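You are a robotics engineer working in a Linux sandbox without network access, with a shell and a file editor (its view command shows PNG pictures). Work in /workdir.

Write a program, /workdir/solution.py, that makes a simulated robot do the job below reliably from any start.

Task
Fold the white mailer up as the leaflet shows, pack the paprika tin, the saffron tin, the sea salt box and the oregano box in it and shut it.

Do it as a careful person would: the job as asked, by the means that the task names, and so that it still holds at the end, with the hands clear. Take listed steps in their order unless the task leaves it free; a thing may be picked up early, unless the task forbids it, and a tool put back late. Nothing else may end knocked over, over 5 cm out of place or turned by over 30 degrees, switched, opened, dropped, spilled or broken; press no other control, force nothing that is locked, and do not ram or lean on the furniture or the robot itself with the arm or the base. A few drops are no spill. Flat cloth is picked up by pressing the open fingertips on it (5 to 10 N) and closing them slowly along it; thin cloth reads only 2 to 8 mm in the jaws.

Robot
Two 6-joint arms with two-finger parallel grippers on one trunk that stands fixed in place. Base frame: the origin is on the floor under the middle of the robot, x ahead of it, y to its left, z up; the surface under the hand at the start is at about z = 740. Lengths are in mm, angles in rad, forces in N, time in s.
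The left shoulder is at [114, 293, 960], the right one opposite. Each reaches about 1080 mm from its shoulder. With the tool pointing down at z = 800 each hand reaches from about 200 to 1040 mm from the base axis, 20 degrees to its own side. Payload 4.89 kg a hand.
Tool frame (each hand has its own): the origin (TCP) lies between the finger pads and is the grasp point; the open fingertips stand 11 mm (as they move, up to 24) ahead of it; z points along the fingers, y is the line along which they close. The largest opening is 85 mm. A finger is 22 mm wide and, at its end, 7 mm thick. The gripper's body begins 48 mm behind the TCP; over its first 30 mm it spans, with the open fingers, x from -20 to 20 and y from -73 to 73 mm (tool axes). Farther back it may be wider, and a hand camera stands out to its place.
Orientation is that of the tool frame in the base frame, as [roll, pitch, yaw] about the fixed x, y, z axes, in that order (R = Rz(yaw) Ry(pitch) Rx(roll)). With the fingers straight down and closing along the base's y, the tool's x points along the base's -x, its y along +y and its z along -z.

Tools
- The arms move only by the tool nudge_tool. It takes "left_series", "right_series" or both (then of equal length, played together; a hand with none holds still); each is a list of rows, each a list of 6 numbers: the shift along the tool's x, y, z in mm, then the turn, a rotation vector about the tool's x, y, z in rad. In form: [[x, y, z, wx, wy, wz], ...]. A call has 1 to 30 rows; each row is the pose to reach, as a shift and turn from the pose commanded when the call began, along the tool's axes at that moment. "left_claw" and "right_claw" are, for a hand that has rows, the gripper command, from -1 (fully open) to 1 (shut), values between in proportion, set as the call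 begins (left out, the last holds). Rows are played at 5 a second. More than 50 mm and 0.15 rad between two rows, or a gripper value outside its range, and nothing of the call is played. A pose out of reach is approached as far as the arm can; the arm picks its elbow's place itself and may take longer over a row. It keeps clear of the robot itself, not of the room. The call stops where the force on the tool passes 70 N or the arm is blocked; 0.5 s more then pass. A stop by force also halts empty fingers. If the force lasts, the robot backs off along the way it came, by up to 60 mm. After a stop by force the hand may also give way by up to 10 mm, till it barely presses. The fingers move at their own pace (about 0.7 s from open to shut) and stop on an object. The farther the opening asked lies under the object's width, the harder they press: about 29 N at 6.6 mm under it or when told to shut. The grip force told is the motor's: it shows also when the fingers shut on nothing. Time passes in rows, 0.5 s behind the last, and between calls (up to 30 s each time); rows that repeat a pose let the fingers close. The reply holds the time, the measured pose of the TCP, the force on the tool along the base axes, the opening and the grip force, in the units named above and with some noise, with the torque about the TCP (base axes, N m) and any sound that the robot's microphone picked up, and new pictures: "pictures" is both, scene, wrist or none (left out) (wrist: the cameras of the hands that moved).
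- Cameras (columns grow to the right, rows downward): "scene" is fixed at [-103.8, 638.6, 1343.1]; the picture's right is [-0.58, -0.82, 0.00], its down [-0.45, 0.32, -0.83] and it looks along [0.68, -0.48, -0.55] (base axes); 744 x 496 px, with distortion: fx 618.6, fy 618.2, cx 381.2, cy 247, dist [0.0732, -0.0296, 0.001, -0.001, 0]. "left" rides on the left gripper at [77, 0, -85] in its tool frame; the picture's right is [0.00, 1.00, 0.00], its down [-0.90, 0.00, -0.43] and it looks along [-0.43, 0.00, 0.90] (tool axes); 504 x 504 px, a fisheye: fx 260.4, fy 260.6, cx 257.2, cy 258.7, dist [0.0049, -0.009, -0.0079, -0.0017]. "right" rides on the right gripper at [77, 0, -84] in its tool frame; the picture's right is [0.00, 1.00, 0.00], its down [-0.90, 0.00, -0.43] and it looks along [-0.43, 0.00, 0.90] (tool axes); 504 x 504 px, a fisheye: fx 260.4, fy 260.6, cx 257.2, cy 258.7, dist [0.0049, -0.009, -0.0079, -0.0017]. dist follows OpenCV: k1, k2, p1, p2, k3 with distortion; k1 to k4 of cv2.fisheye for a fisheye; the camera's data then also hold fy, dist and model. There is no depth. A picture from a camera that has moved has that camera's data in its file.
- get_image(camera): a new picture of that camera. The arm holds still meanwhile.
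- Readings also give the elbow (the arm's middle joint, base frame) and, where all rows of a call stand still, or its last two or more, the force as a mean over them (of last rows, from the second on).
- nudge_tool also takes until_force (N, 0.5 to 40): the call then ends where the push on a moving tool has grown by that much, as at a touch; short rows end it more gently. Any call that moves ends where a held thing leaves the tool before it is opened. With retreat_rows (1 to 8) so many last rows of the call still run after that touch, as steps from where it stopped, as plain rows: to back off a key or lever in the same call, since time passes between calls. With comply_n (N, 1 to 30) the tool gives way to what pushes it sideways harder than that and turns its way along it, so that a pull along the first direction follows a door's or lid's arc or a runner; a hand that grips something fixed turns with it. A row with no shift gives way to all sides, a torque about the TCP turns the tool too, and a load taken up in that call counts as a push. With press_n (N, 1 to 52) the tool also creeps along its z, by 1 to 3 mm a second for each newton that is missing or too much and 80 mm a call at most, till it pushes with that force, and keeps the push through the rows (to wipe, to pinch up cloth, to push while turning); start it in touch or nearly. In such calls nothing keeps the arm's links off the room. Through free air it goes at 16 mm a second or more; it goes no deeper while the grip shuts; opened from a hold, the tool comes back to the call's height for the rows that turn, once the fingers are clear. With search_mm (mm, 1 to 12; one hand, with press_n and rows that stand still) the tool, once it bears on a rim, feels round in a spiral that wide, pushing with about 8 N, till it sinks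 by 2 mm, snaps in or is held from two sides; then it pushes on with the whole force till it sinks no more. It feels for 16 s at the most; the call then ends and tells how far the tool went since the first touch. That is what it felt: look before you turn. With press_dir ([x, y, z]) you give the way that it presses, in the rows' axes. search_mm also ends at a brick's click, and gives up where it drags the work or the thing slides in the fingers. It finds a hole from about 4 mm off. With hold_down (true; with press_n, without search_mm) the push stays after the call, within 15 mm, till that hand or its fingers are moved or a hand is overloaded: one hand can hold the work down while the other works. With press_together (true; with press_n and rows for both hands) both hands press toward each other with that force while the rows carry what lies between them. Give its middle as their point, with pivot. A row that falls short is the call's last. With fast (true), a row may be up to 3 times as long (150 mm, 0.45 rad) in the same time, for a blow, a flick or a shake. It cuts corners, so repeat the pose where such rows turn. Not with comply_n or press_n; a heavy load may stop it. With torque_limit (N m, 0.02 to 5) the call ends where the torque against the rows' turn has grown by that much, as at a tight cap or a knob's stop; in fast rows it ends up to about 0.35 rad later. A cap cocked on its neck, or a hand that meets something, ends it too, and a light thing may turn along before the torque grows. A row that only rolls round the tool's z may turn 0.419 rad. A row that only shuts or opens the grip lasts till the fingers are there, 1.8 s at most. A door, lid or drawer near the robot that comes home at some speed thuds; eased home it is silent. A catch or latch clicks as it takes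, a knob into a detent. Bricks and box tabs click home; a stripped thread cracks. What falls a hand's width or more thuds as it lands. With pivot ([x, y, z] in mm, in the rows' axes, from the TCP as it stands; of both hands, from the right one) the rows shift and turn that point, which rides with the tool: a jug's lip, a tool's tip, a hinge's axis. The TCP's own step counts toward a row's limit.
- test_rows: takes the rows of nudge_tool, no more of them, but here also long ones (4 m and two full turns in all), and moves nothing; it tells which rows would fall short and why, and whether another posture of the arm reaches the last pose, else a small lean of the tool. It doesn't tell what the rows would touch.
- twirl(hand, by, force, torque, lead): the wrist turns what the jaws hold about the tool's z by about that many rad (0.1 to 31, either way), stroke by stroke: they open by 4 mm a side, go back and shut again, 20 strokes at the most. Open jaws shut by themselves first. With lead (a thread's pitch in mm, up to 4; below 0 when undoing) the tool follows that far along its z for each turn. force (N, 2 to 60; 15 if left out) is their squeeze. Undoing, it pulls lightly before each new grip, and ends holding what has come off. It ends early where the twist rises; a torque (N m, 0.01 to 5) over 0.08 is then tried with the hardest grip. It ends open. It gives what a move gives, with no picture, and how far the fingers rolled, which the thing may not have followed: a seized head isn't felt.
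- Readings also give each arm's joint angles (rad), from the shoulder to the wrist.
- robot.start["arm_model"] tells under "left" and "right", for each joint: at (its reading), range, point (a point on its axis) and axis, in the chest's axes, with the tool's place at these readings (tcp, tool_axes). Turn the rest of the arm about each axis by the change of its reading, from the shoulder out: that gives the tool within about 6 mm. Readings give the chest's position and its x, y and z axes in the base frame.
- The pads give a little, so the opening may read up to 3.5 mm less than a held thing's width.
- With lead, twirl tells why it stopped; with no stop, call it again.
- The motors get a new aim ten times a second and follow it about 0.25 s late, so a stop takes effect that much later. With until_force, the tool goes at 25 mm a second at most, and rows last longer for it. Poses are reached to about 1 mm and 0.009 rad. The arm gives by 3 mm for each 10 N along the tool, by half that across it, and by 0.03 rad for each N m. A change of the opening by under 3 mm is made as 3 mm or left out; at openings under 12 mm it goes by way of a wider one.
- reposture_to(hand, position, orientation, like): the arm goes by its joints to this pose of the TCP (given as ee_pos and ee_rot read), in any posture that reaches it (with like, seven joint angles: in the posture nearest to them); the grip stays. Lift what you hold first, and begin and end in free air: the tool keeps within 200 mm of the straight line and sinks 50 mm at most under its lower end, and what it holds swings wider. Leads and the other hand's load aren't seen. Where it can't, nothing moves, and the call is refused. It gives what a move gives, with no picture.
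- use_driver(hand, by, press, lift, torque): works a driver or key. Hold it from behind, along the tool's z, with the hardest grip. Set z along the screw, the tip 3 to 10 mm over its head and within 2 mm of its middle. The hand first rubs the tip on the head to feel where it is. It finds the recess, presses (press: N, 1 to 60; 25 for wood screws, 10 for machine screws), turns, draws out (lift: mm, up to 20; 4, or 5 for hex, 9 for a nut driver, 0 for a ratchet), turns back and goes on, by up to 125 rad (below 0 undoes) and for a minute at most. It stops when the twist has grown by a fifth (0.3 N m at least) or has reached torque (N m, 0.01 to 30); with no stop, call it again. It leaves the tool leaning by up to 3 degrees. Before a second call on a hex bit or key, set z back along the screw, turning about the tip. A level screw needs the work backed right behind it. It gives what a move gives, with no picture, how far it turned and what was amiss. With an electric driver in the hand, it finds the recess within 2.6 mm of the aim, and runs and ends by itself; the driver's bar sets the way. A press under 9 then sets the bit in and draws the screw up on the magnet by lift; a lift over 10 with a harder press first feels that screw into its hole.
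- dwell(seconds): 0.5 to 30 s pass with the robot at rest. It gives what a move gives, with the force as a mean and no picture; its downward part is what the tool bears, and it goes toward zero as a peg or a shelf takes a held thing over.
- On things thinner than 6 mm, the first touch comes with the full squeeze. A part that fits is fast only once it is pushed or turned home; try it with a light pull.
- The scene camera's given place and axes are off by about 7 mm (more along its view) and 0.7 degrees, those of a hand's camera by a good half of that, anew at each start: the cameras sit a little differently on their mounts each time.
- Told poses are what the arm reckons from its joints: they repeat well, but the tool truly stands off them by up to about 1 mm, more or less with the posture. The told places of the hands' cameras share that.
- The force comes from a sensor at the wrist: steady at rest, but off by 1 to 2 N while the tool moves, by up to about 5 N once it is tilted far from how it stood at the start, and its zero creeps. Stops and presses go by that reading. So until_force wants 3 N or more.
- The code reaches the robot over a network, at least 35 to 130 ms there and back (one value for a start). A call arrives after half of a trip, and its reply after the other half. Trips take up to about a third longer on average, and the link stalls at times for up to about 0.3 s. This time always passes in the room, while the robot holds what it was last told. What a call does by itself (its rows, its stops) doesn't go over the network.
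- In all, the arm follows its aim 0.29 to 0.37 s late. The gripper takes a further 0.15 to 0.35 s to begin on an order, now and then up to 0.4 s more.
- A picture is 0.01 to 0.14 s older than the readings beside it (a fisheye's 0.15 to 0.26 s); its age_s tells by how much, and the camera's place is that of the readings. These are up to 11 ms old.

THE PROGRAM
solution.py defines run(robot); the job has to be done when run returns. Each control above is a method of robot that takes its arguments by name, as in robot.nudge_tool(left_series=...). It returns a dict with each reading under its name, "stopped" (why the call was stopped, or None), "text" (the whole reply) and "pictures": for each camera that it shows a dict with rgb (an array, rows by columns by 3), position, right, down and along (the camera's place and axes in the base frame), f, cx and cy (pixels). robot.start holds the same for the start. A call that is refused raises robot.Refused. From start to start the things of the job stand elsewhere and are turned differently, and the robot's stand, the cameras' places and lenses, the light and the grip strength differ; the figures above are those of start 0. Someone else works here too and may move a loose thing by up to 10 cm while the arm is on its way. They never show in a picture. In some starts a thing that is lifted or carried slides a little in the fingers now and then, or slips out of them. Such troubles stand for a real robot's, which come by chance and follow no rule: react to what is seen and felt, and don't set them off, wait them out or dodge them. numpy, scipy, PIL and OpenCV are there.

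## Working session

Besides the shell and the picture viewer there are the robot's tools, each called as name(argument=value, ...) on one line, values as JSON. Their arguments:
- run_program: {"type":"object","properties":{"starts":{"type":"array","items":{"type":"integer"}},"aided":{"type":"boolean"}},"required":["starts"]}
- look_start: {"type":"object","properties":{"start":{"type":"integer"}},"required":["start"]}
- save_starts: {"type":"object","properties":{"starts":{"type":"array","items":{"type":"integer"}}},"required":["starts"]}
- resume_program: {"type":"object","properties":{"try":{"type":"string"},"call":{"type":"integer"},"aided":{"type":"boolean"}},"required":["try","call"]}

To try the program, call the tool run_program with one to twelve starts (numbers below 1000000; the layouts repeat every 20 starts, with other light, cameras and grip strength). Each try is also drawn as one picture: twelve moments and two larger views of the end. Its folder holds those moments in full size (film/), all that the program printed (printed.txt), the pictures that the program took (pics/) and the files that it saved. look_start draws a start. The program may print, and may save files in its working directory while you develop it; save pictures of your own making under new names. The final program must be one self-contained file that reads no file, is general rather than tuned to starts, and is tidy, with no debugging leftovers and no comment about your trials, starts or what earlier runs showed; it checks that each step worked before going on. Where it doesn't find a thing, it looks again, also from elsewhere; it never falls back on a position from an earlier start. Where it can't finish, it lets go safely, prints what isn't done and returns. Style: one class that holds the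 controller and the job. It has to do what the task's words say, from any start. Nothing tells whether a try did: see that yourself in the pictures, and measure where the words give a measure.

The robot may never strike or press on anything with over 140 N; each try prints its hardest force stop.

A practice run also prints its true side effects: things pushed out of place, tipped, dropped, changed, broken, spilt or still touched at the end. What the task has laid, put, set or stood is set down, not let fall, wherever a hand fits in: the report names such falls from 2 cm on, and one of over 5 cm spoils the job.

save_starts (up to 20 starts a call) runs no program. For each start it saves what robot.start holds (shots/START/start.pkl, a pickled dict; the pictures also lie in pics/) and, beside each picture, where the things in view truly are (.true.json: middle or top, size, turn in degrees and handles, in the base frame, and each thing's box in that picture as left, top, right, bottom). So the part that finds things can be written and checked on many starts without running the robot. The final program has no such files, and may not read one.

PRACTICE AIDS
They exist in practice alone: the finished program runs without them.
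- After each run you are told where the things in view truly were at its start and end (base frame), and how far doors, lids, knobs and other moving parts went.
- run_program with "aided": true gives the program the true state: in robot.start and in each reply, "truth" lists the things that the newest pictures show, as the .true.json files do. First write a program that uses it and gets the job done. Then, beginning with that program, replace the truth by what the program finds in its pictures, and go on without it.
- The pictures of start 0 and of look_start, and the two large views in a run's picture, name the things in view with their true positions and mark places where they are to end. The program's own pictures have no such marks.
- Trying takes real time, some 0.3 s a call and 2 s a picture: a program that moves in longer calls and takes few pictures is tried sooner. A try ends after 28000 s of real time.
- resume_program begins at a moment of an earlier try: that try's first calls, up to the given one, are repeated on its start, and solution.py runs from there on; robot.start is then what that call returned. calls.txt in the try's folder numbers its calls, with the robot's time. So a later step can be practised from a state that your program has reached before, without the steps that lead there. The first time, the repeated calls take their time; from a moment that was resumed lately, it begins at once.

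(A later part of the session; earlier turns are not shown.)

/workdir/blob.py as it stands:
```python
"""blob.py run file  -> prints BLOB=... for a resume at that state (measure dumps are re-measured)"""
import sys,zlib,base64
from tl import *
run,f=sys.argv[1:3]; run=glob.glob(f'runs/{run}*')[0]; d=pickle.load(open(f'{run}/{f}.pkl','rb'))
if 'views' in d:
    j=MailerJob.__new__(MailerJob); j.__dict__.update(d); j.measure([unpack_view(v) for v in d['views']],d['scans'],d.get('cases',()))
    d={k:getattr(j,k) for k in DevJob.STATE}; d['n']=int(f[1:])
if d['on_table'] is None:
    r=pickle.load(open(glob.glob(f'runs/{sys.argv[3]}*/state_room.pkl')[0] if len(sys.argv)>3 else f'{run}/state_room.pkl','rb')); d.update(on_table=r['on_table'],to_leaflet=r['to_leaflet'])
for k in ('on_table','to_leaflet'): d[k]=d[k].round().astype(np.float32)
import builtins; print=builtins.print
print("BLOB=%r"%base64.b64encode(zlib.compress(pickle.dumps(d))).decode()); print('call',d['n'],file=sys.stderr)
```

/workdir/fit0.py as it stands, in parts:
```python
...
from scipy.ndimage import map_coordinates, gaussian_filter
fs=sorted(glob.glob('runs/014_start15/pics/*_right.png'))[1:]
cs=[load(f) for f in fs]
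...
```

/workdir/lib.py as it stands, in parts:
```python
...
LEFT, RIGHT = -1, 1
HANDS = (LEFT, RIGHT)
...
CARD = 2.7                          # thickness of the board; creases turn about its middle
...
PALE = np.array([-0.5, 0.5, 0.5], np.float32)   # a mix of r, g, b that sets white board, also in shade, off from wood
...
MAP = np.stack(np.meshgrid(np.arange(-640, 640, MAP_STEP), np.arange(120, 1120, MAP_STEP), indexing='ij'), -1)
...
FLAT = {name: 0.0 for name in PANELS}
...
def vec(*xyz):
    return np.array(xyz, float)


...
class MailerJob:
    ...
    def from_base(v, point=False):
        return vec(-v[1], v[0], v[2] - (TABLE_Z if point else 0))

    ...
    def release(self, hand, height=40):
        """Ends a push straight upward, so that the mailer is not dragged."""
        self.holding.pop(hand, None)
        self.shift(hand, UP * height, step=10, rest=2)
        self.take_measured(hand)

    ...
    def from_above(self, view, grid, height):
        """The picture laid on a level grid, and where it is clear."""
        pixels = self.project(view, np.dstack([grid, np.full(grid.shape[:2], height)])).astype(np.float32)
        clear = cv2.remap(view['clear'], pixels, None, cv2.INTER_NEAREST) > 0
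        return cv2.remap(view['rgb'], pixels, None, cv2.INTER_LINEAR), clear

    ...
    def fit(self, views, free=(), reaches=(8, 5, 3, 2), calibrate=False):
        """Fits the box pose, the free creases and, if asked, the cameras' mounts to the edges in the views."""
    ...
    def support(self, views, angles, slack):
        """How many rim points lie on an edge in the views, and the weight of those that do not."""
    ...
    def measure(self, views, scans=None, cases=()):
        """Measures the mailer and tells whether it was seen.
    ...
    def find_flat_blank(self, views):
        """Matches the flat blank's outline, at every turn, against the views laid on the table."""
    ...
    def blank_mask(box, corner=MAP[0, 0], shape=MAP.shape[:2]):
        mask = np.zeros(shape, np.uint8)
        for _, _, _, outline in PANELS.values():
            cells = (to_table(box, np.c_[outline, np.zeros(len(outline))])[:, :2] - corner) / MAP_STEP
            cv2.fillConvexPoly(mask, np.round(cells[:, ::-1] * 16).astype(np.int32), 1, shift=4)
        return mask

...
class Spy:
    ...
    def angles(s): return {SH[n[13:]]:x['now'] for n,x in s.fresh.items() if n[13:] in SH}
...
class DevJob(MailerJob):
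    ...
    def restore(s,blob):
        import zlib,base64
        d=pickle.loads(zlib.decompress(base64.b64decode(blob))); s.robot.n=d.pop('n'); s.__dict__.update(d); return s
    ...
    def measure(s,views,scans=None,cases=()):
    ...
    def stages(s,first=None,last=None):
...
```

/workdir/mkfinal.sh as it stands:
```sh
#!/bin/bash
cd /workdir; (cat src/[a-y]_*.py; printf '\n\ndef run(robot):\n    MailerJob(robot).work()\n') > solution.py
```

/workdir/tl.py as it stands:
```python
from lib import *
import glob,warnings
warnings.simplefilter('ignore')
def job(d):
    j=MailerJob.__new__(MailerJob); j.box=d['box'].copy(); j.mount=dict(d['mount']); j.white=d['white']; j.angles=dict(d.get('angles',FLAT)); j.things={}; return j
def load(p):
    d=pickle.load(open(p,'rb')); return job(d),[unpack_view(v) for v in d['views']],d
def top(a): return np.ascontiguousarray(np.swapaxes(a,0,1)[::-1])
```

```bash
cd /workdir; python3 blob.py 090_start22 state_wings > v/blob; cat v/blob - <<'EOF' | ./mk2.sh
def run(robot):
    j=DevJob(robot).restore(BLOB); j.stages('flap','flap')
    f=j.finger_on
    j.finger_on=lambda name,angles,v,lean,*a: f(name,{'lid':min(76,angles['lid'])} if name=='lid' else angles,v,min(lean,0) if name=='lid' else lean,*a)
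    def ph():
        del j.press_home; j.release(LEFT,80); j.trace=('shut',); j.peek=('lid','T'); return False
    j.press_home=ph
    j.stages('shut')
EOF
```

```text
call 421
```

resume_program(try="090_start22", call=421, aided=true)

```text
start 22: the program ran to its end; ended at 1071 s after 108 calls; force stops 0; side effects: none; picture: runs/091_start22/film.png
truly, at the start (base frame, mm): white mailer middle [476.0, -63.0, 741.0], turned -147.0 degrees; paprika tin middle [609.0, 169.0, 749.0], turned -75.0 degrees; white mailer inside top [478.0, -66.0, 743.0], turned -147.0 degrees; saffron tin middle [421.0, -370.0, 748.0], turned -19.0 degrees; sea salt box middle [375.0, -235.0, 749.0], turned -10.0 degrees; oregano box middle [341.0, 177.0, 749.0], turned -5.0 degrees; white mailer left front ear middle [525.0, 59.0, 741.0], turned to -0.0 degrees (shut 90.0, open 0.0); white mailer tuck flap middle [598.0, -254.0, 741.0], turned to -0.0 degrees (shut 90.0, open 0.0); white mailer left wall top middle [598.0, 15.0, 741.0], turned to -0.0 degrees (shut 90.0, open 0.0); white mailer left inner wall middle [623.0, 31.0, 741.0], turned to -0.0 degrees (shut 90.0, open 0.0); white mailer left outer wall middle [573.0, -1.0, 741.0], turned to -0.0 degrees (shut 90.0, open 0.0); white mailer front wall middle [434.0, 3.0, 741.0], turned to 0.0 degrees (shut 90.0, open 0.0); white mailer right lid wing middle [479.0, -245.0, 741.0], turned to 0.0 degrees (shut 90.0, open 0.0); white mailer left back ear middle [608.0, -70.0, 741.0], turned to 0.0 degrees (shut 90.0, open 0.0); white mailer lid middle [559.0, -193.0, 741.0], turned to -0.0 degrees (shut 90.0, open 0.0); white mailer back wall middle [518.0, -129.0, 741.0], turned to -0.0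 degrees (shut 90.0, open 0.0)
truly, at the end (base frame, mm): white mailer right wall top middle [461.0, -84.0, 794.0], turned to 94.8 degrees (shut 90.0, open 0.0); white mailer left wall top middle [464.0, 87.0, 794.0], turned to 93.9 degrees (shut 90.0, open 0.0); white mailer lid middle [463.0, 2.0, 792.0], turned to 91.5 degrees (shut 90.0, open 0.0); white mailer right lid wing middle [462.0, -74.0, 773.0], turned to 93.2 degrees (shut 90.0, open 0.0); white mailer left lid wing middle [465.0, 77.0, 773.0], turned to 93.6 degrees (shut 90.0, open 0.0); white mailer right inner wall middle [461.0, -80.0, 768.0], turned to 84.4 degrees (shut 90.0, open 0.0); white mailer right outer wall middle [461.0, -87.0, 768.0], turned to 89.5 degrees (shut 90.0, open 0.0); white mailer left inner wall middle [464.0, 83.0, 768.0], turned to 85.3 degrees (shut 90.0, open 0.0); white mailer left outer wall middle [464.0, 90.0, 768.0], turned to 89.5 degrees (shut 90.0, open 0.0); white mailer front wall middle [411.0, 3.0, 768.0], turned to 89.3 degrees (shut 90.0, open 0.0); white mailer tuck flap middle [414.0, 3.0, 767.0], turned to 88.0 degrees (shut 90.0, open 0.0); white mailer back wall middle [514.0, 0.0, 768.0], turned to 91.2 degrees (shut 90.0, open 0.0); mailer leaflet middle [830.0, -77.0, 873.0], turned -103.0 degrees
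truly, parts that move: white mailer left front ear turns from 90 (shut) to 0 (open) degrees: -0 at the start, -0 to 146.2 on the way, 89.4 at the end; white mailer tuck flap turns from 90 (shut) to 0 (open) degrees: -0 at the start, -0 to 119.5 on the way, 88 at the end; white mailer left wall top turns from 90 (shut) to 0 (open) degrees: -0 at the start, -0 to 98.7 on the way, 93.9 at the end; white mailer left inner wall turns from 90 (shut) to 0 (open) degrees: -0 at the start, -0 to 109.7 on the way, 85.3 at the end; white mailer left outer wall turns from 90 (shut) to 0 (open) degrees: -0 at the start, -0.1 to 90.5 on the way, 89.5 at the end; white mailer front wall turns from 90 (shut) to 0 (open) degrees: 0 at the start, 0 to 132.8 on the way, 89.3 at the end; white mailer right lid wing turns from 90 (shut) to 0 (open) degrees: 0 at the start, -0.1 to 172 on the way, 93.2 at the end; white mailer left back ear turns from 90 (shut) to 0 (open) degrees: 0 at the start, 0 to 143.7 on the way, 89.4 at the end
   462 shut/tuck r 59.8,99.7,129.2 F -1.4,-0.7,-0.6 w0 T=67 lid=38
   464 ut/look_at_lid l -63.1,-30.2,198.2 F -1.6,-3.2,1.9 w0 r 64.0,-28.3,198.0 F 1.2,0.6,0.0 w0 T=67 lid=38
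466 shut/look_at_lid q=0.65 box=-2,468,-2 lid=42(38) T=100(67)
Trouble with shutting the lid: the flap did not go in.
  at 466 [] 
   475 ut/look_at_lid l -61.5,-32.1,198.3 F -1.5,-2.7,1.7 w0 r 63.3,-28.0,197.3 F 1.2,1.3,0.8 w0 T=67 lid=38
477 shut/look_at_lid q=0.63 box=-2,467,-1 lid=42(38) T=45(67)
   479 shut/tuck l 0.2,126.9,163.3 F -1.9,-1.3,0.9 w44 T=67 lid=38
   481 shut/tuck l 0.2,21.2,150.4 F -1.0,-0.0,0.9 w44 T=67 lid=38
   483 shut/tuck r 143.9,-25.4,216.1 F 1.6,0.6,0.3 w0 T=67 lid=38
   485 shut/tuck l 0.1,-8.1,124.2 F -0.6,-0.5,2.0 w44 T=68 lid=40
487 shut/tuck q=0.56 box=-2,467,-1 ERR[-0.1 -1.3  0.1] lid=34(40) T=84(68)
   489 shut/tuck r -0.5,66.3,39.6 F -1.7,-1.1,-0.4 w0 T=68 lid=40
   491 shut/tuck r -0.0,54.4,39.7 F -1.0,3.2,1.0 w0 T=77 lid=38
   493 shut/tuck l -0.3,-6.4,124.1 F -1.1,-1.7,2.2 w36 T=83 lid=37
   495 shut/tuck l 0.7,-25.2,72.6 F -0.8,-2.9,2.3 w36 T=114 lid=67
   497 shut/tuck l 0.7,-29.4,73.6 F -0.9,-3.3,5.6 w37 T=103 lid=71
   499 ess_home/press l 0.7,-29.4,70.7 F -1.4,-4.6,6.4 w38 lid=74 T=101
   503 shut/tuck r 59.8,100.1,128.9 F -2.2,-0.6,-0.2 w0 lid=69 T=103
   505 ut/look_at_lid l -62.3,-31.0,198.3 F -1.7,-2.7,2.5 w0 r 63.5,-27.9,197.2 F 1.5,0.4,0.8 w0 lid=69 T=103
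Trouble with shutting the lid: the flap did not go in.
  at 507 [] 
   516 ut/look_at_lid l -62.4,-30.9,198.2 F -1.3,-2.5,2.2 w0 r 63.7,-28.6,198.7 F 0.6,0.7,0.3 w0 lid=69 T=103
   520 shut l -0.2,-29.5,100.6 F -0.7,-0.0,1.1 w0 T=103 lid=69
   522 ut/lower/shift l 0.1,-30.1,55.4 F 0.0,-0.7,3.8 w0 lid=89 T=91
   524 ess_home/press l -0.0,-30.1,51.5 F -0.6,-1.1,6.0 w0 lid=92 T=88
   527 ut/look_at_lid l -62.7,-30.7,198.1 F -1.2,-2.7,2.2 w0 r 63.1,-27.8,198.8 F 0.8,0.7,0.5 w0 lid=92 T=88
DONE
```

```bash
cd /workdir; ./mkfinal.sh; python3 lint.py; awk 'length>120' src/[a-y]_*.py; cp -r src src_092
```

```text
undefined set()
1514 lines
```

run_program(starts=[26,27,28,29,31,33])

```text
start 26: the program ran to its end; ended at 886 s after 401 calls; force stops 0; side effects: none; picture: runs/092_start26/film.png
truly, at the start (base frame, mm): white mailer middle [510.0, 165.0, 741.0], turned -93.0 degrees; paprika tin middle [683.0, 343.0, 749.0], turned 15.0 degrees; white mailer inside top [514.0, 164.0, 743.0], turned -93.0 degrees; saffron tin middle [511.0, -145.0, 748.0], turned 78.0 degrees; sea salt box middle [588.0, -286.0, 749.0], turned 52.0 degrees; oregano box middle [519.0, 418.0, 749.0], turned -26.0 degrees; white mailer right inner wall middle [502.0, -9.0, 741.0], turned to -0.0 degrees (shut 90.0, open 0.0); white mailer right wall top middle [504.0, 20.0, 741.0], turned to -0.0 degrees (shut 90.0, open 0.0); white mailer right back ear middle [582.0, 54.0, 741.0], turned to 0.0 degrees (shut 90.0, open 0.0); white mailer right outer wall middle [505.0, 50.0, 741.0], turned to -0.0 degrees (shut 90.0, open 0.0); white mailer right lid wing middle [661.0, 61.0, 741.0], turned to 0.0 degrees (shut 90.0, open 0.0); white mailer right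 front ear middle [429.0, 61.0, 741.0], turned to -0.0 degrees (shut 90.0, open 0.0); white mailer left inner wall middle [518.0, 338.0, 741.0], turned to -0.0 degrees (shut 90.0, open 0.0); white mailer left wall top middle [517.0, 309.0, 741.0], turned to -0.0 degrees (shut 90.0, open 0.0); white mailer back wall middle [588.0, 161.0, 741.0], turned to -0.0 degrees (shut 90.0, open 0.0); white mailer left back ear middle [592.0, 268.0, 741.0], turned to 0.0 degrees (shut 90.0, open 0.0)
truly, at the end (base frame, mm): white mailer left wall top middle [525.0, 88.0, 794.0], turned to 94.6 degrees (shut 90.0, open 0.0); white mailer right wall top middle [531.0, -83.0, 794.0], turned to 94.9 degrees (shut 90.0, open 0.0); white mailer lid middle [528.0, 2.0, 792.0], turned to 91.4 degrees (shut 90.0, open 0.0); white mailer left lid wing middle [526.0, 78.0, 773.0], turned to 93.1 degrees (shut 90.0, open 0.0); white mailer right lid wing middle [531.0, -73.0, 773.0], turned to 93.6 degrees (shut 90.0, open 0.0); white mailer left inner wall middle [525.0, 84.0, 768.0], turned to 84.6 degrees (shut 90.0, open 0.0); white mailer left outer wall middle [525.0, 91.0, 768.0], turned to 89.5 degrees (shut 90.0, open 0.0); white mailer right inner wall middle [530.0, -79.0, 768.0], turned to 84.3 degrees (shut 90.0, open 0.0); white mailer right outer wall middle [531.0, -86.0, 768.0], turned to 89.5 degrees (shut 90.0, open 0.0); white mailer front wall middle [476.0, 1.0, 768.0], turned to 89.2 degrees (shut 90.0, open 0.0); white mailer tuck flap middle [479.0, 1.0, 767.0], turned to 88.1 degrees (shut 90.0, open 0.0); white mailer back wall middle [579.0, 4.0, 768.0], turned to 91.2 degrees (shut 90.0, open 0.0); mailer leaflet middle [886.0, 219.0, 873.0], turned -88.0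 degrees
truly, parts that move: white mailer right inner wall turns from 90 (shut) to 0 (open) degrees: -0 at the start, -0 to 109.4 on the way, 84.3 at the end; white mailer right wall top turns from 90 (shut) to 0 (open) degrees: -0 at the start, -0 to 98.5 on the way, 94.9 at the end; white mailer right back ear turns from 90 (shut) to 0 (open) degrees: 0 at the start, -12.9 to 144.7 on the way, 89.4 at the end; white mailer right outer wall turns from 90 (shut) to 0 (open) degrees: -0 at the start, -0.1 to 90.5 on the way, 89.5 at the end; white mailer right lid wing turns from 90 (shut) to 0 (open) degrees: 0 at the start, -0.1 to 170.5 on the way, 93.6 at the end; white mailer right front ear turns from 90 (shut) to 0 (open) degrees: -0 at the start, -0 to 146.9 on the way, 89.4 at the end; white mailer left inner wall turns from 90 (shut) to 0 (open) degrees: -0 at the start, -0 to 104.4 on the way, 84.6 at the end; white mailer left wall top turns from 90 (shut) to 0 (open) degrees: -0 at the start, -0 to 99.2 on the way, 94.6 at the end
The mailer is folded, packed and shut.

start 27: the program ran to its end; ended at 903 s after 417 calls; force stops 0; side effects: none; picture: runs/092_start27/film.png
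truly, at the start (base frame, mm): white mailer middle [652.0, 24.0, 741.0], turned -99.0 degrees; paprika tin middle [540.0, 337.0, 749.0], turned 152.0 degrees; white mailer inside top [656.0, 23.0, 743.0], turned -99.0 degrees; saffron tin middle [654.0, -232.0, 748.0], turned -51.0 degrees; sea salt box middle [507.0, -342.0, 749.0], turned -172.0 degrees; oregano box middle [683.0, 389.0, 749.0], turned 119.0 degrees; white mailer right inner wall middle [626.0, -148.0, 741.0], turned to -0.0 degrees (shut 90.0, open 0.0); white mailer right front ear middle [561.0, -71.0, 741.0], turned to -0.0 degrees (shut 90.0, open 0.0); white mailer right wall top middle [631.0, -119.0, 741.0], turned to -0.0 degrees (shut 90.0, open 0.0); white mailer right outer wall middle [635.0, -90.0, 741.0], turned to -0.0 degrees (shut 90.0, open 0.0); white mailer left front ear middle [593.0, 142.0, 741.0], turned to -0.0 degrees (shut 90.0, open 0.0); white mailer left inner wall middle [678.0, 196.0, 741.0], turned to -0.0 degrees (shut 90.0, open 0.0); white mailer left wall top middle [674.0, 167.0, 741.0], turned to -0.0 degrees (shut 90.0, open 0.0); white mailer right back ear middle [712.0, -93.0, 741.0], turned to 0.0 degrees (shut 90.0, open 0.0); white mailer left outer wall middle [669.0, 138.0, 741.0], turned to -0.0 degrees (shut 90.0, open 0.0); white mailer front wall middle [575.0, 36.0, 741.0], turned to 0.0 degrees (shut 90.0, open 0.0)
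truly, at the end (base frame, mm): white mailer right wall top middle [573.0, -88.0, 794.0], turned to 94.9 degrees (shut 90.0, open 0.0); white mailer left wall top middle [573.0, 83.0, 794.0], turned to 94.7 degrees (shut 90.0, open 0.0); white mailer lid middle [574.0, -2.0, 792.0], turned to 91.5 degrees (shut 90.0, open 0.0); white mailer right lid wing middle [574.0, -78.0, 773.0], turned to 93.4 degrees (shut 90.0, open 0.0); white mailer left lid wing middle [574.0, 74.0, 773.0], turned to 93.6 degrees (shut 90.0, open 0.0); white mailer right inner wall middle [573.0, -84.0, 768.0], turned to 84.3 degrees (shut 90.0, open 0.0); white mailer left inner wall middle [573.0, 79.0, 768.0], turned to 84.5 degrees (shut 90.0, open 0.0); white mailer right outer wall middle [573.0, -91.0, 768.0], turned to 89.5 degrees (shut 90.0, open 0.0); white mailer left outer wall middle [573.0, 86.0, 768.0], turned to 89.5 degrees (shut 90.0, open 0.0); white mailer front wall middle [521.0, -2.0, 768.0], turned to 89.3 degrees (shut 90.0, open 0.0); white mailer tuck flap middle [524.0, -2.0, 767.0], turned to 88.0 degrees (shut 90.0, open 0.0); white mailer back wall middle [624.0, -2.0, 768.0], turned to 91.1 degrees (shut 90.0, open 0.0)
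truly, parts that move: white mailer right inner wall turns from 90 (shut) to 0 (open) degrees: -0 at the start, -0 to 100.4 on the way, 84.3 at the end; white mailer right front ear turns from 90 (shut) to 0 (open) degrees: -0 at the start, -0 to 145.7 on the way, 89.4 at the end; white mailer right wall top turns from 90 (shut) to 0 (open) degrees: -0 at the start, -0 to 98.4 on the way, 94.9 at the end; white mailer right outer wall turns from 90 (shut) to 0 (open) degrees: -0 at the start, -0.1 to 90.5 on the way, 89.5 at the end; white mailer left front ear turns from 90 (shut) to 0 (open) degrees: -0 at the start, -0 to 146.2 on the way, 89.4 at the end; white mailer left inner wall turns from 90 (shut) to 0 (open) degrees: -0 at the start, -0 to 99.3 on the way, 84.5 at the end; white mailer left wall top turns from 90 (shut) to 0 (open) degrees: -0 at the start, -0 to 99.4 on the way, 94.7 at the end; white mailer right back ear turns from 90 (shut) to 0 (open) degrees: 0 at the start, -12.1 to 145.3 on the way, 89.4 at the end
The mailer is folded, packed and shut.

start 28: the program ran to its end; ended at 1002 s after 465 calls; force stops 0; side effects: none; picture: runs/092_start28/film.png
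truly, at the start (base frame, mm): white mailer middle [484.0, -50.0, 741.0], turned -131.0 degrees; paprika tin middle [327.0, 62.0, 749.0], turned 48.0 degrees; white mailer inside top [487.0, -53.0, 743.0], turned -131.0 degrees; saffron tin middle [309.0, -327.0, 748.0], turned -10.0 degrees; sea salt box middle [321.0, -241.0, 749.0], turned 108.0 degrees; oregano box middle [398.0, 167.0, 749.0], turned 46.0 degrees; white mailer right lid wing middle [537.0, -225.0, 741.0], turned to 0.0 degrees (shut 90.0, open 0.0); white mailer left front ear middle [497.0, 81.0, 741.0], turned to -0.0 degrees (shut 90.0, open 0.0); white mailer left inner wall middle [599.0, 80.0, 741.0], turned to -0.0 degrees (shut 90.0, open 0.0); white mailer left wall top middle [580.0, 58.0, 741.0], turned to -0.0 degrees (shut 90.0, open 0.0); white mailer tuck flap middle [654.0, -200.0, 741.0], turned to -0.0 degrees (shut 90.0, open 0.0); white mailer left outer wall middle [560.0, 36.0, 741.0], turned to -0.0 degrees (shut 90.0, open 0.0); white mailer left back ear middle [612.0, -20.0, 741.0], turned to 0.0 degrees (shut 90.0, open 0.0); white mailer front wall middle [426.0, 1.0, 741.0], turned to 0.0 degrees (shut 90.0, open 0.0); white mailer lid middle [600.0, -152.0, 741.0], turned to -0.0 degrees (shut 90.0, open 0.0); white mailer right back ear middle [471.0, -182.0, 741.0], turned to 0.0 degrees (shut 90.0, open 0.0)
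truly, at the end (base frame, mm): white mailer right wall top middle [447.0, -83.0, 794.0], turned to 94.9 degrees (shut 90.0, open 0.0); white mailer left wall top middle [452.0, 87.0, 794.0], turned to 93.3 degrees (shut 90.0, open 0.0); white mailer lid middle [450.0, 2.0, 792.0], turned to 91.3 degrees (shut 90.0, open 0.0); white mailer right lid wing middle [448.0, -74.0, 773.0], turned to 93.7 degrees (shut 90.0, open 0.0); white mailer left lid wing middle [452.0, 78.0, 773.0], turned to 93.1 degrees (shut 90.0, open 0.0); white mailer right inner wall middle [447.0, -79.0, 768.0], turned to 84.3 degrees (shut 90.0, open 0.0); white mailer right outer wall middle [447.0, -86.0, 768.0], turned to 89.5 degrees (shut 90.0, open 0.0); white mailer left inner wall middle [452.0, 83.0, 768.0], turned to 86.0 degrees (shut 90.0, open 0.0); white mailer left outer wall middle [452.0, 91.0, 768.0], turned to 89.5 degrees (shut 90.0, open 0.0); white mailer front wall middle [398.0, 3.0, 768.0], turned to 89.1 degrees (shut 90.0, open 0.0); white mailer tuck flap middle [401.0, 3.0, 767.0], turned to 88.2 degrees (shut 90.0, open 0.0); white mailer back wall middle [501.0, 1.0, 768.0], turned to 91.3 degrees (shut 90.0, open 0.0); mailer leaflet middle [815.0, -12.0, 873.0], turned -92.0 degrees
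truly, parts that move: white mailer right lid wing turns from 90 (shut) to 0 (open) degrees: 0 at the start, 0 to 171.6 on the way, 93.7 at the end; white mailer left front ear turns from 90 (shut) to 0 (open) degrees: -0 at the start, -0 to 146.5 on the way, 89.4 at the end; white mailer left inner wall turns from 90 (shut) to 0 (open) degrees: -0 at the start, -0 to 109.6 on the way, 86 at the end; white mailer left wall top turns from 90 (shut) to 0 (open) degrees: -0 at the start, -0 to 99.1 on the way, 93.3 at the end; white mailer tuck flap turns from 90 (shut) to 0 (open) degrees: -0 at the start, -0.1 to 114.6 on the way, 88.2 at the end; white mailer left outer wall turns from 90 (shut) to 0 (open) degrees: -0 at the start, -0.1 to 90.5 on the way, 89.5 at the end; white mailer left back ear turns from 90 (shut) to 0 (open) degrees: 0 at the start, -0.1 to 144.4 on the way, 89.4 at the end; white mailer front wall turns from 90 (shut) to 0 (open) degrees: 0 at the start, 0 to 132.3 on the way, 89.1 at the end
Trouble with the left side wall: the tab did not click home.
The mailer is folded, packed and shut.

start 29: the program ran to its end; ended at 908 s after 409 calls; force stops 0; side effects: none; picture: runs/092_start29/film.png
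truly, at the start (base frame, mm): white mailer middle [537.0, 98.0, 741.0], turned -94.0 degrees; paprika tin middle [496.0, 457.0, 749.0], turned 2.0 degrees; white mailer inside top [541.0, 97.0, 743.0], turned -94.0 degrees; saffron tin middle [468.0, -190.0, 748.0], turned 79.0 degrees; sea salt box middle [644.0, -163.0, 749.0], turned 106.0 degrees; oregano box middle [632.0, 428.0, 749.0], turned 28.0 degrees; white mailer right inner wall middle [526.0, -76.0, 741.0], turned to -0.0 degrees (shut 90.0, open 0.0); white mailer right wall top middle [528.0, -47.0, 741.0], turned to -0.0 degrees (shut 90.0, open 0.0); white mailer right outer wall middle [530.0, -17.0, 741.0], turned to -0.0 degrees (shut 90.0, open 0.0); white mailer left inner wall middle [548.0, 271.0, 741.0], turned to -0.0 degrees (shut 90.0, open 0.0); white mailer right back ear middle [607.0, -14.0, 741.0], turned to 0.0 degrees (shut 90.0, open 0.0); white mailer right front ear middle [454.0, -5.0, 741.0], turned to -0.0 degrees (shut 90.0, open 0.0); white mailer left wall top middle [546.0, 242.0, 741.0], turned to -0.0 degrees (shut 90.0, open 0.0); white mailer right lid wing middle [686.0, -8.0, 741.0], turned to 0.0 degrees (shut 90.0, open 0.0); white mailer left outer wall middle [544.0, 213.0, 741.0], turned to -0.0 degrees (shut 90.0, open 0.0); white mailer left front ear middle [467.0, 210.0, 741.0], turned to -0.0 degrees (shut 90.0, open 0.0)
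truly, at the end (base frame, mm): white mailer left wall top middle [527.0, 97.0, 794.0], turned to 94.7 degrees (shut 90.0, open 0.0); white mailer right wall top middle [529.0, -74.0, 794.0], turned to 94.8 degrees (shut 90.0, open 0.0); white mailer lid middle [529.0, 12.0, 792.0], turned to 91.5 degrees (shut 90.0, open 0.0); white mailer left lid wing middle [528.0, 88.0, 773.0], turned to 92.7 degrees (shut 90.0, open 0.0); white mailer right lid wing middle [530.0, -65.0, 773.0], turned to 92.1 degrees (shut 90.0, open 0.0); white mailer left inner wall middle [527.0, 93.0, 768.0], turned to 84.5 degrees (shut 90.0, open 0.0); white mailer left outer wall middle [527.0, 100.0, 768.0], turned to 89.5 degrees (shut 90.0, open 0.0); white mailer right inner wall middle [529.0, -70.0, 768.0], turned to 84.4 degrees (shut 90.0, open 0.0); white mailer right outer wall middle [529.0, -77.0, 768.0], turned to 89.5 degrees (shut 90.0, open 0.0); white mailer front wall middle [476.0, 11.0, 768.0], turned to 89.3 degrees (shut 90.0, open 0.0); white mailer tuck flap middle [479.0, 11.0, 767.0], turned to 88.0 degrees (shut 90.0, open 0.0); white mailer back wall middle [579.0, 12.0, 768.0], turned to 91.2 degrees (shut 90.0, open 0.0); mailer leaflet middle [927.0, 72.0, 873.0], turned -100.0 degrees
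truly, parts that move: white mailer right inner wall turns from 90 (shut) to 0 (open) degrees: -0 at the start, -0 to 109.9 on the way, 84.4 at the end; white mailer right wall top turns from 90 (shut) to 0 (open) degrees: -0 at the start, -0 to 97 on the way, 94.8 at the end; white mailer right outer wall turns from 90 (shut) to 0 (open) degrees: -0 at the start, -0.1 to 90.5 on the way, 89.5 at the end; white mailer left inner wall turns from 90 (shut) to 0 (open) degrees: -0 at the start, -0 to 109.5 on the way, 84.5 at the end; white mailer right back ear turns from 90 (shut) to 0 (open) degrees: 0 at the start, -11.6 to 143.5 on the way, 89.4 at the end; white mailer right front ear turns from 90 (shut) to 0 (open) degrees: -0 at the start, -0 to 147.7 on the way, 89.4 at the end; white mailer left wall top turns from 90 (shut) to 0 (open) degrees: -0 at the start, -0 to 98.7 on the way, 94.7 at the end; white mailer right lid wing turns from 90 (shut) to 0 (open) degrees: 0 at the start, 0 to 167.2 on the way, 92.1 at the end
The mailer is folded, packed and shut.

start 31: the program ran to its end; ended at 931 s after 412 calls; force stops 0; side effects: none; picture: runs/092_start31/film.png
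truly, at the start (base frame, mm): white mailer middle [418.0, -33.0, 741.0], turned -87.0 degrees; paprika tin middle [329.0, 220.0, 749.0], turned -48.0 degrees; white mailer inside top [422.0, -32.0, 743.0], turned -87.0 degrees; saffron tin middle [467.0, -361.0, 748.0], turned -160.0 degrees; sea salt box middle [577.0, -259.0, 749.0], turned -51.0 degrees; oregano box middle [440.0, 227.0, 749.0], turned 53.0 degrees; white mailer left lid wing middle [568.0, 72.0, 741.0], turned to 0.0 degrees (shut 90.0, open 0.0); white mailer left back ear middle [489.0, 79.0, 741.0], turned to 0.0 degrees (shut 90.0, open 0.0); white mailer left inner wall middle [409.0, 141.0, 741.0], turned to -0.0 degrees (shut 90.0, open 0.0); white mailer left wall top middle [411.0, 112.0, 741.0], turned to -0.0 degrees (shut 90.0, open 0.0); white mailer left outer wall middle [412.0, 82.0, 741.0], turned to -0.0 degrees (shut 90.0, open 0.0); white mailer right inner wall middle [428.0, -206.0, 741.0], turned to -0.0 degrees (shut 90.0, open 0.0); white mailer right wall top middle [426.0, -177.0, 741.0], turned to -0.0 degrees (shut 90.0, open 0.0); white mailer right back ear middle [501.0, -136.0, 741.0], turned to 0.0 degrees (shut 90.0, open 0.0); white mailer right lid wing middle [579.0, -120.0, 741.0], turned to 0.0 degrees (shut 90.0, open 0.0); white mailer lid middle [573.0, -24.0, 741.0], turned to -0.0 degrees (shut 90.0, open 0.0)
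truly, at the end (base frame, mm): white mailer left wall top middle [482.0, 84.0, 794.0], turned to 94.6 degrees (shut 90.0, open 0.0); white mailer right wall top middle [488.0, -86.0, 794.0], turned to 94.8 degrees (shut 90.0, open 0.0); white mailer lid middle [485.0, -1.0, 792.0], turned to 91.2 degrees (shut 90.0, open 0.0); white mailer left lid wing middle [483.0, 74.0, 773.0], turned to 95.7 degrees (shut 90.0, open 0.0); white mailer right lid wing middle [488.0, -77.0, 773.0], turned to 93.7 degrees (shut 90.0, open 0.0); white mailer left inner wall middle [483.0, 80.0, 768.0], turned to 84.6 degrees (shut 90.0, open 0.0); white mailer left outer wall middle [482.0, 87.0, 768.0], turned to 89.5 degrees (shut 90.0, open 0.0); white mailer right inner wall middle [488.0, -82.0, 768.0], turned to 84.4 degrees (shut 90.0, open 0.0); white mailer right outer wall middle [488.0, -90.0, 768.0], turned to 89.5 degrees (shut 90.0, open 0.0); white mailer front wall middle [433.0, -3.0, 768.0], turned to 89.1 degrees (shut 90.0, open 0.0); white mailer tuck flap middle [436.0, -3.0, 767.0], turned to 88.3 degrees (shut 90.0, open 0.0); white mailer back wall middle [536.0, 0.0, 768.0], turned to 91.4 degrees (shut 90.0, open 0.0); mailer leaflet middle [852.0, -143.0, 873.0], turned -92.0 degrees
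truly, parts that move: white mailer left lid wing turns from 90 (shut) to 0 (open) degrees: 0 at the start, 0 to 171.2 on the way, 95.7 at the end; white mailer left back ear turns from 90 (shut) to 0 (open) degrees: 0 at the start, 0 to 144.9 on the way, 89.4 at the end; white mailer left inner wall turns from 90 (shut) to 0 (open) degrees: -0 at the start, -0 to 108.7 on the way, 84.6 at the end; white mailer left wall top turns from 90 (shut) to 0 (open) degrees: -0 at the start, -0 to 98.9 on the way, 94.6 at the end; white mailer left outer wall turns from 90 (shut) to 0 (open) degrees: -0 at the start, -0.1 to 90.5 on the way, 89.5 at the end; white mailer right inner wall turns from 90 (shut) to 0 (open) degrees: -0 at the start, -0 to 103 on the way, 84.4 at the end; white mailer right wall top turns from 90 (shut) to 0 (open) degrees: -0 at the start, -0 to 98.2 on the way, 94.8 at the end; white mailer right back ear turns from 90 (shut) to 0 (open) degrees: 0 at the start, -11.9 to 141.6 on the way, 89.4 at the end
The mailer is folded, packed and shut.

start 33: the program ran to its end; ended at 861 s after 402 calls; force stops 0; side effects: none; picture: runs/092_start33/film.png
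truly, at the start (base frame, mm): white mailer middle [554.0, 11.0, 741.0], turned -80.0 degrees; paprika tin middle [562.0, 277.0, 749.0], turned 56.0 degrees; white mailer inside top [558.0, 12.0, 743.0], turned -80.0 degrees; saffron tin middle [785.0, -158.0, 748.0], turned -69.0 degrees; sea salt box middle [536.0, -345.0, 749.0], turned -167.0 degrees; oregano box middle [537.0, 426.0, 749.0], turned -129.0 degrees; white mailer right inner wall middle [585.0, -160.0, 741.0], turned to -0.0 degrees (shut 90.0, open 0.0); white mailer right wall top middle [580.0, -131.0, 741.0], turned to -0.0 degrees (shut 90.0, open 0.0); white mailer right outer wall middle [574.0, -102.0, 741.0], turned to -0.0 degrees (shut 90.0, open 0.0); white mailer right front ear middle [498.0, -108.0, 741.0], turned to -0.0 degrees (shut 90.0, open 0.0); white mailer right back ear middle [648.0, -81.0, 741.0], turned to 0.0 degrees (shut 90.0, open 0.0); white mailer left inner wall middle [524.0, 183.0, 741.0], turned to -0.0 degrees (shut 90.0, open 0.0); white mailer left wall top middle [529.0, 154.0, 741.0], turned to -0.0 degrees (shut 90.0, open 0.0); white mailer left back ear middle [611.0, 130.0, 741.0], turned to 0.0 degrees (shut 90.0, open 0.0); white mailer right lid wing middle [724.0, -56.0, 741.0], turned to 0.0 degrees (shut 90.0, open 0.0); white mailer left outer wall middle [534.0, 125.0, 741.0], turned to -0.0 degrees (shut 90.0, open 0.0)
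truly, at the end (base frame, mm): white mailer left wall top middle [526.0, 81.0, 794.0], turned to 94.6 degrees (shut 90.0, open 0.0); white mailer right wall top middle [536.0, -89.0, 794.0], turned to 94.6 degrees (shut 90.0, open 0.0); white mailer lid middle [532.0, -4.0, 792.0], turned to 91.3 degrees (shut 90.0, open 0.0); white mailer left lid wing middle [527.0, 72.0, 773.0], turned to 94.4 degrees (shut 90.0, open 0.0); white mailer right lid wing middle [536.0, -79.0, 773.0], turned to 94.6 degrees (shut 90.0, open 0.0); white mailer left inner wall middle [527.0, 78.0, 768.0], turned to 84.6 degrees (shut 90.0, open 0.0); white mailer left outer wall middle [526.0, 85.0, 768.0], turned to 89.5 degrees (shut 90.0, open 0.0); white mailer right inner wall middle [536.0, -85.0, 768.0], turned to 84.6 degrees (shut 90.0, open 0.0); white mailer right outer wall middle [536.0, -92.0, 768.0], turned to 89.5 degrees (shut 90.0, open 0.0); white mailer front wall middle [479.0, -7.0, 768.0], turned to 89.1 degrees (shut 90.0, open 0.0); white mailer tuck flap middle [482.0, -7.0, 767.0], turned to 88.2 degrees (shut 90.0, open 0.0); white mailer back wall middle [582.0, -1.0, 768.0], turned to 91.3 degrees (shut 90.0, open 0.0); mailer leaflet middle [929.0, 126.0, 873.0], turned -81.0 degrees
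truly, parts that move: white mailer right inner wall turns from 90 (shut) to 0 (open) degrees: -0 at the start, -0 to 109.4 on the way, 84.6 at the end; white mailer right wall top turns from 90 (shut) to 0 (open) degrees: -0 at the start, -0 to 98.2 on the way, 94.6 at the end; white mailer right outer wall turns from 90 (shut) to 0 (open) degrees: -0 at the start, -0.1 to 90.5 on the way, 89.5 at the end; white mailer right front ear turns from 90 (shut) to 0 (open) degrees: -0 at the start, -0 to 146.2 on the way, 89.4 at the end; white mailer right back ear turns from 90 (shut) to 0 (open) degrees: 0 at the start, -12 to 143.3 on the way, 89.4 at the end; white mailer left inner wall turns from 90 (shut) to 0 (open) degrees: -0 at the start, -0 to 109.2 on the way, 84.6 at the end; white mailer left wall top turns from 90 (shut) to 0 (open) degrees: -0 at the start, -0 to 98.9 on the way, 94.6 at the end; white mailer left back ear turns from 90 (shut) to 0 (open) degrees: 0 at the start, 0 to 144.4 on the way, 89.4 at the end
The mailer is folded, packed and shut.
```

```bash
cd /workdir; cat > v/chk.py <<'EOF'
import sys,glob,os
from PIL import Image, ImageDraw
runs=sorted(glob.glob(f'runs/{sys.argv[1]}_start*'))
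W=Image.new('RGB',(len(runs)*300,600))
for i,r in enumerate(runs):
    fs=sorted(glob.glob(r+'/pics/*_left.png'))
    for k,f in enumerate((fs[-4],fs[-1])):
        im=Image.open(f).convert('RGB').crop((150,70,380,300)).resize((300,300),Image.LANCZOS); ImageDraw.Draw(im).text((4,4),r[5:]+' '+os.path.basename(f)[:3],fill=(255,255,0)); W.paste(im,(i*300,k*300))
W.save('v/a.png')
EOF
python3 v/chk.py 092; ls runs/092_start28/pics | grep png | tr '\n' ' ' | sed 's/_left.png/l/g;s/_right.png/r/g'
```

```text
000l 000r 000_scene.png 002l 003r 006l 007r 009l 010r 013l 014r 016l 017r 020l 021r 027r 043l 059l 062l 076l 077r 093l 094r 103l 104r 123l 124r 135l 136r 144l 145r 160l 161r 169l 170r 179l 180r 189l 190r 200l 201r 210l 211r 221l 222r 228l 229r 234l 235r 248l 249r 275l 276r 282l 283r 293l 294r 300l 301r 327l 328r 332l 333r 340l 341r 366l 367r 371l 378r 386l 391r 403r 409l 417r 422r 428l 436r 440l 447r 455l 457l 458r 475l 476r 482l 483r 494l 495r 501l 502r 508l 509r 520l 521r 
```

View /workdir/v/a.png

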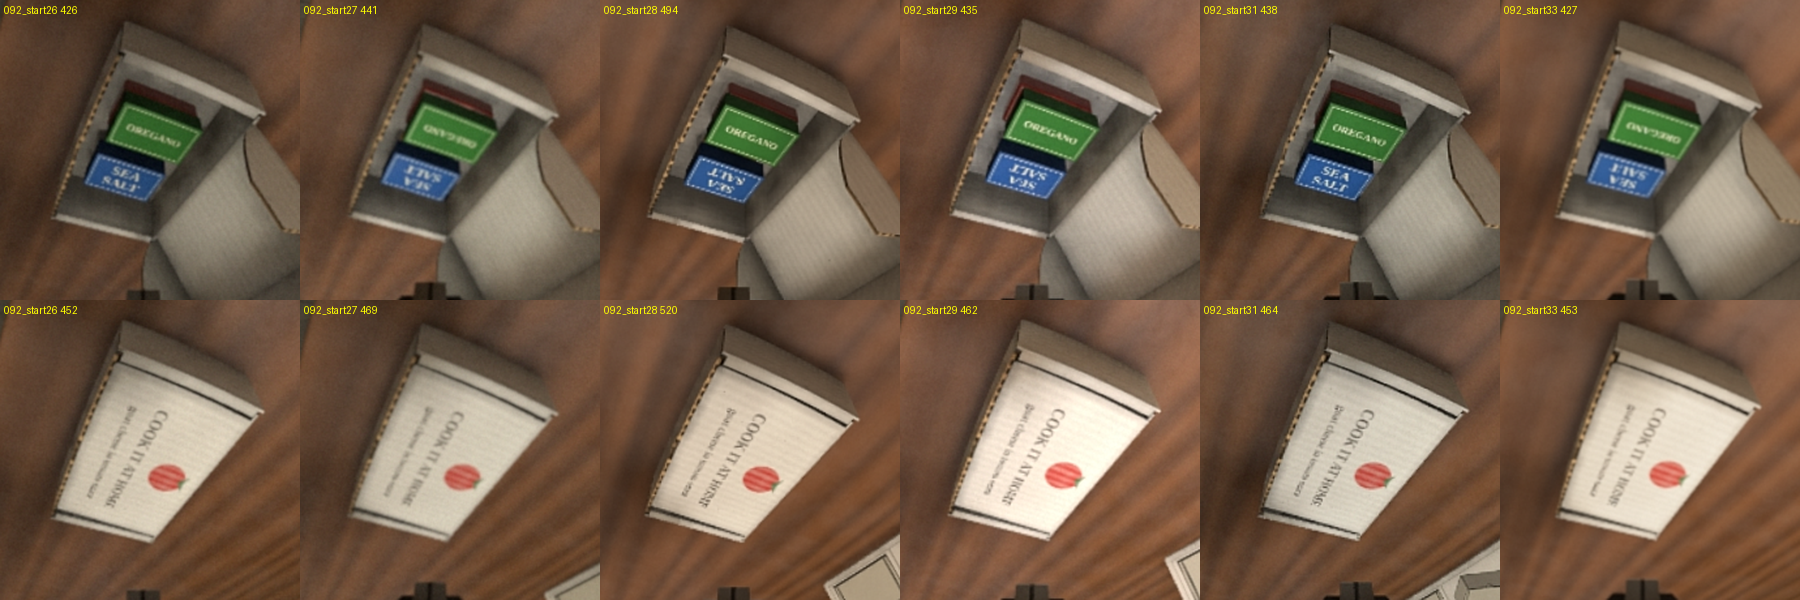

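```bash
cd /workdir; python3 - <<'EOF'
from PIL import Image, ImageDraw
N=['293_left','300_left','327_left','328_right','332_left','333_right','340_left','366_left']
W=Image.new('RGB',(4*400,2*400))
for i,n in enumerate(N):
    im=Image.open(f'runs/092_start28/pics/{n}.png').convert('RGB').crop((140,40,400,300)).resize((400,400),Image.LANCZOS); ImageDraw.Draw(im).text((4,4),n,fill=(255,255,0)); W.paste(im,(i%4*400,i//4*400))
W.save('v/a.png')
EOF
```

```text
(no output)
```

View /workdir/v/a.png

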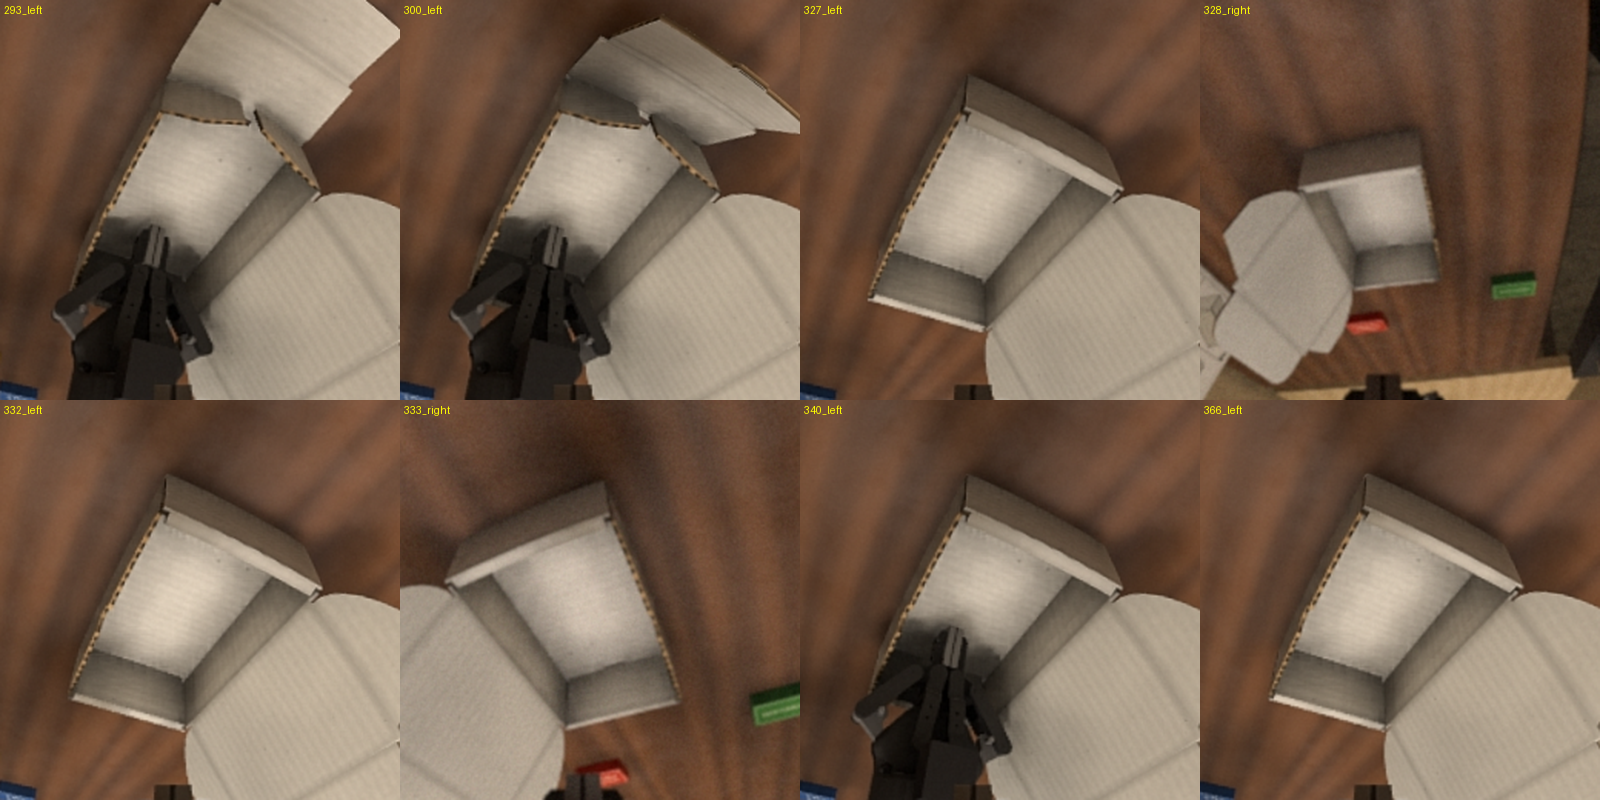

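```bash
cd /workdir; cat > v/off.py <<'EOF'
from tl import *
import json
from PIL import Image
print=builtins.print
_j,_V,_d=load(sorted(glob.glob('runs/090_start22/m*.pkl'))[-1])
def mk(run,f):
    p=json.load(open(f[:-3]+'json')); rgb=np.asarray(Image.open(f).convert('RGB'),np.float32); h=RIGHT if 'right' in f[-10:] else LEFT
    v=dict(_V[h>0]); v.update(rgb=rgb,light=cv2.GaussianBlur(rgb@PALE,(0,0),.6),position=_j.from_base(p['position'],True),axes=np.column_stack([_j.from_base(p[k]) for k in('right','down','along')]),f=vec(p['f'],p['fy']),centre=vec(p['cx'],p['cy']),dist=vec(*p['dist'])); return v
def pics(run,*ns): return [mk(run,glob.glob(f'runs/{run}/pics/{n:03d}_*.png')[0]) for n in ns]
def calibrated(run):
    fs=[f for f in sorted(glob.glob(f'runs/{run}/pics/*.png')) if '000_' not in f][:12]; V=[mk(run,f) for f in fs]
    j=MailerJob.__new__(MailerJob); j.mount={h:np.zeros(6) for h in HANDS}; j.white={}; j.angles=dict(FLAT); j.loose=set(); j.box=j.find_flat_blank(V[:4])
    for s in HANDS: j.white[s]=np.median(np.vstack([rgb[c&(j.blank_mask(j.box)>0)] for rgb,c in [j.from_above(v,MAP,CARD) for v in V if v['hand']==s]]),0)
    j.fit(V,reaches=(12,8,5,3,2),calibrate=True); return j
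EOF
cat > v/t4.py <<'EOF'
exec(open('v/off.py').read())
run='092_start28'; j=calibrated(run); print(j.box)
L={'front':89.4,'back':89.4,'lid':-30}
for s in HANDS: L.update({('outer',s):89.5,('top',s):94.5,('inner',s):84.6,('front ear',s):89.4,('back ear',s):89.4})
for ns in ((327,328),(332,333),(366,367)):
    V=pics(run,*ns); j.box=vec(-2,452,0); j.angles={**FLAT,**L}; j.loose={'lid'}; j.measure(V)
    s=LEFT; sprung=[{('outer',s):a,('top',s):b,('inner',s):c,('front ear',s):79,('back ear',s):79} for a in range(10,70,5) for b,c in ((57,30),(57,50),(30,80),(1,15))]
    print(ns,np.round(j.box,1),np.subtract(*j.support(V,j.angles,2)),max(np.subtract(*j.support(V,{**j.angles,**c},2)) for c in sprung))
    j.fit(V,[('outer',s),('top',s),('inner',s)]); print([round(j.angles[k,s],1) for k in('outer','top','inner')])
EOF
PYTHONPATH=.:$PYTHONPATH python3 v/t4.py; sed -n 262,300p runs/092_start28/calls.txt | awk '{if(p)printf "%s:%.1f%s ",$1,$2-p,($4=="get_image"?"g":""); p=$2}'; echo;  sed -n 300,335p runs/092_start28/calls.txt | awk '{if(p)printf "%s:%.1f%s ",$1,$2-p,($4=="get_image"?"g":""); p=$2}'
```

```text
[ 50.34507045 484.00527799 -41.41060607]
(327, 328) [-2.000e-01  4.518e+02 -2.500e+00] 346.0 251.5
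[np.float64(87.4), np.float64(90.7), np.float64(84.6)]
(332, 333) [ -0.7 451.5  -2.4] 332.5 223.0
[np.float64(88.9), np.float64(82.5), np.float64(73.6)]
(366, 367) [-4.000e-01  4.525e+02 -1.900e+00] 355.0 274.25
[np.float64(87.6), np.float64(95.1), np.float64(93.0)]
263:3.1 264:2.6 265:1.5 266:2.1 267:2.1 268:1.5 269:1.8 270:1.7 271:1.9 272:2.1 273:1.0 274:1.7 275:2.1 276:2.5 277:2.5 278:2.8 279:4.4 280:0.0g 281:0.1g 282:5.0 283:1.9 284:2.2 285:0.1g 286:0.1g 287:6.5 288:3.3 289:2.3 290:2.5 291:1.4 292:0.1g 293:0.1g 294:5.0 295:2.1 296:1.9 297:2.2 298:1.5 299:1.5 300:3.1 
301:2.6 302:1.5 303:1.5 304:1.5 305:1.5 306:2.2 307:1.7 308:1.9 309:2.3 310:1.0 311:2.6 312:2.1 313:2.5 314:2.5 315:2.8 316:3.5 317:0.1g 318:0.1g 319:4.4 320:3.1 321:2.2 322:0.1g 323:1.5 324:2.5 325:1.9 326:1.6 327:2.1 328:0.1g 329:3.3 330:1.0 331:3.1 332:1.7 333:1.7 334:1.9 335:1.7 
```

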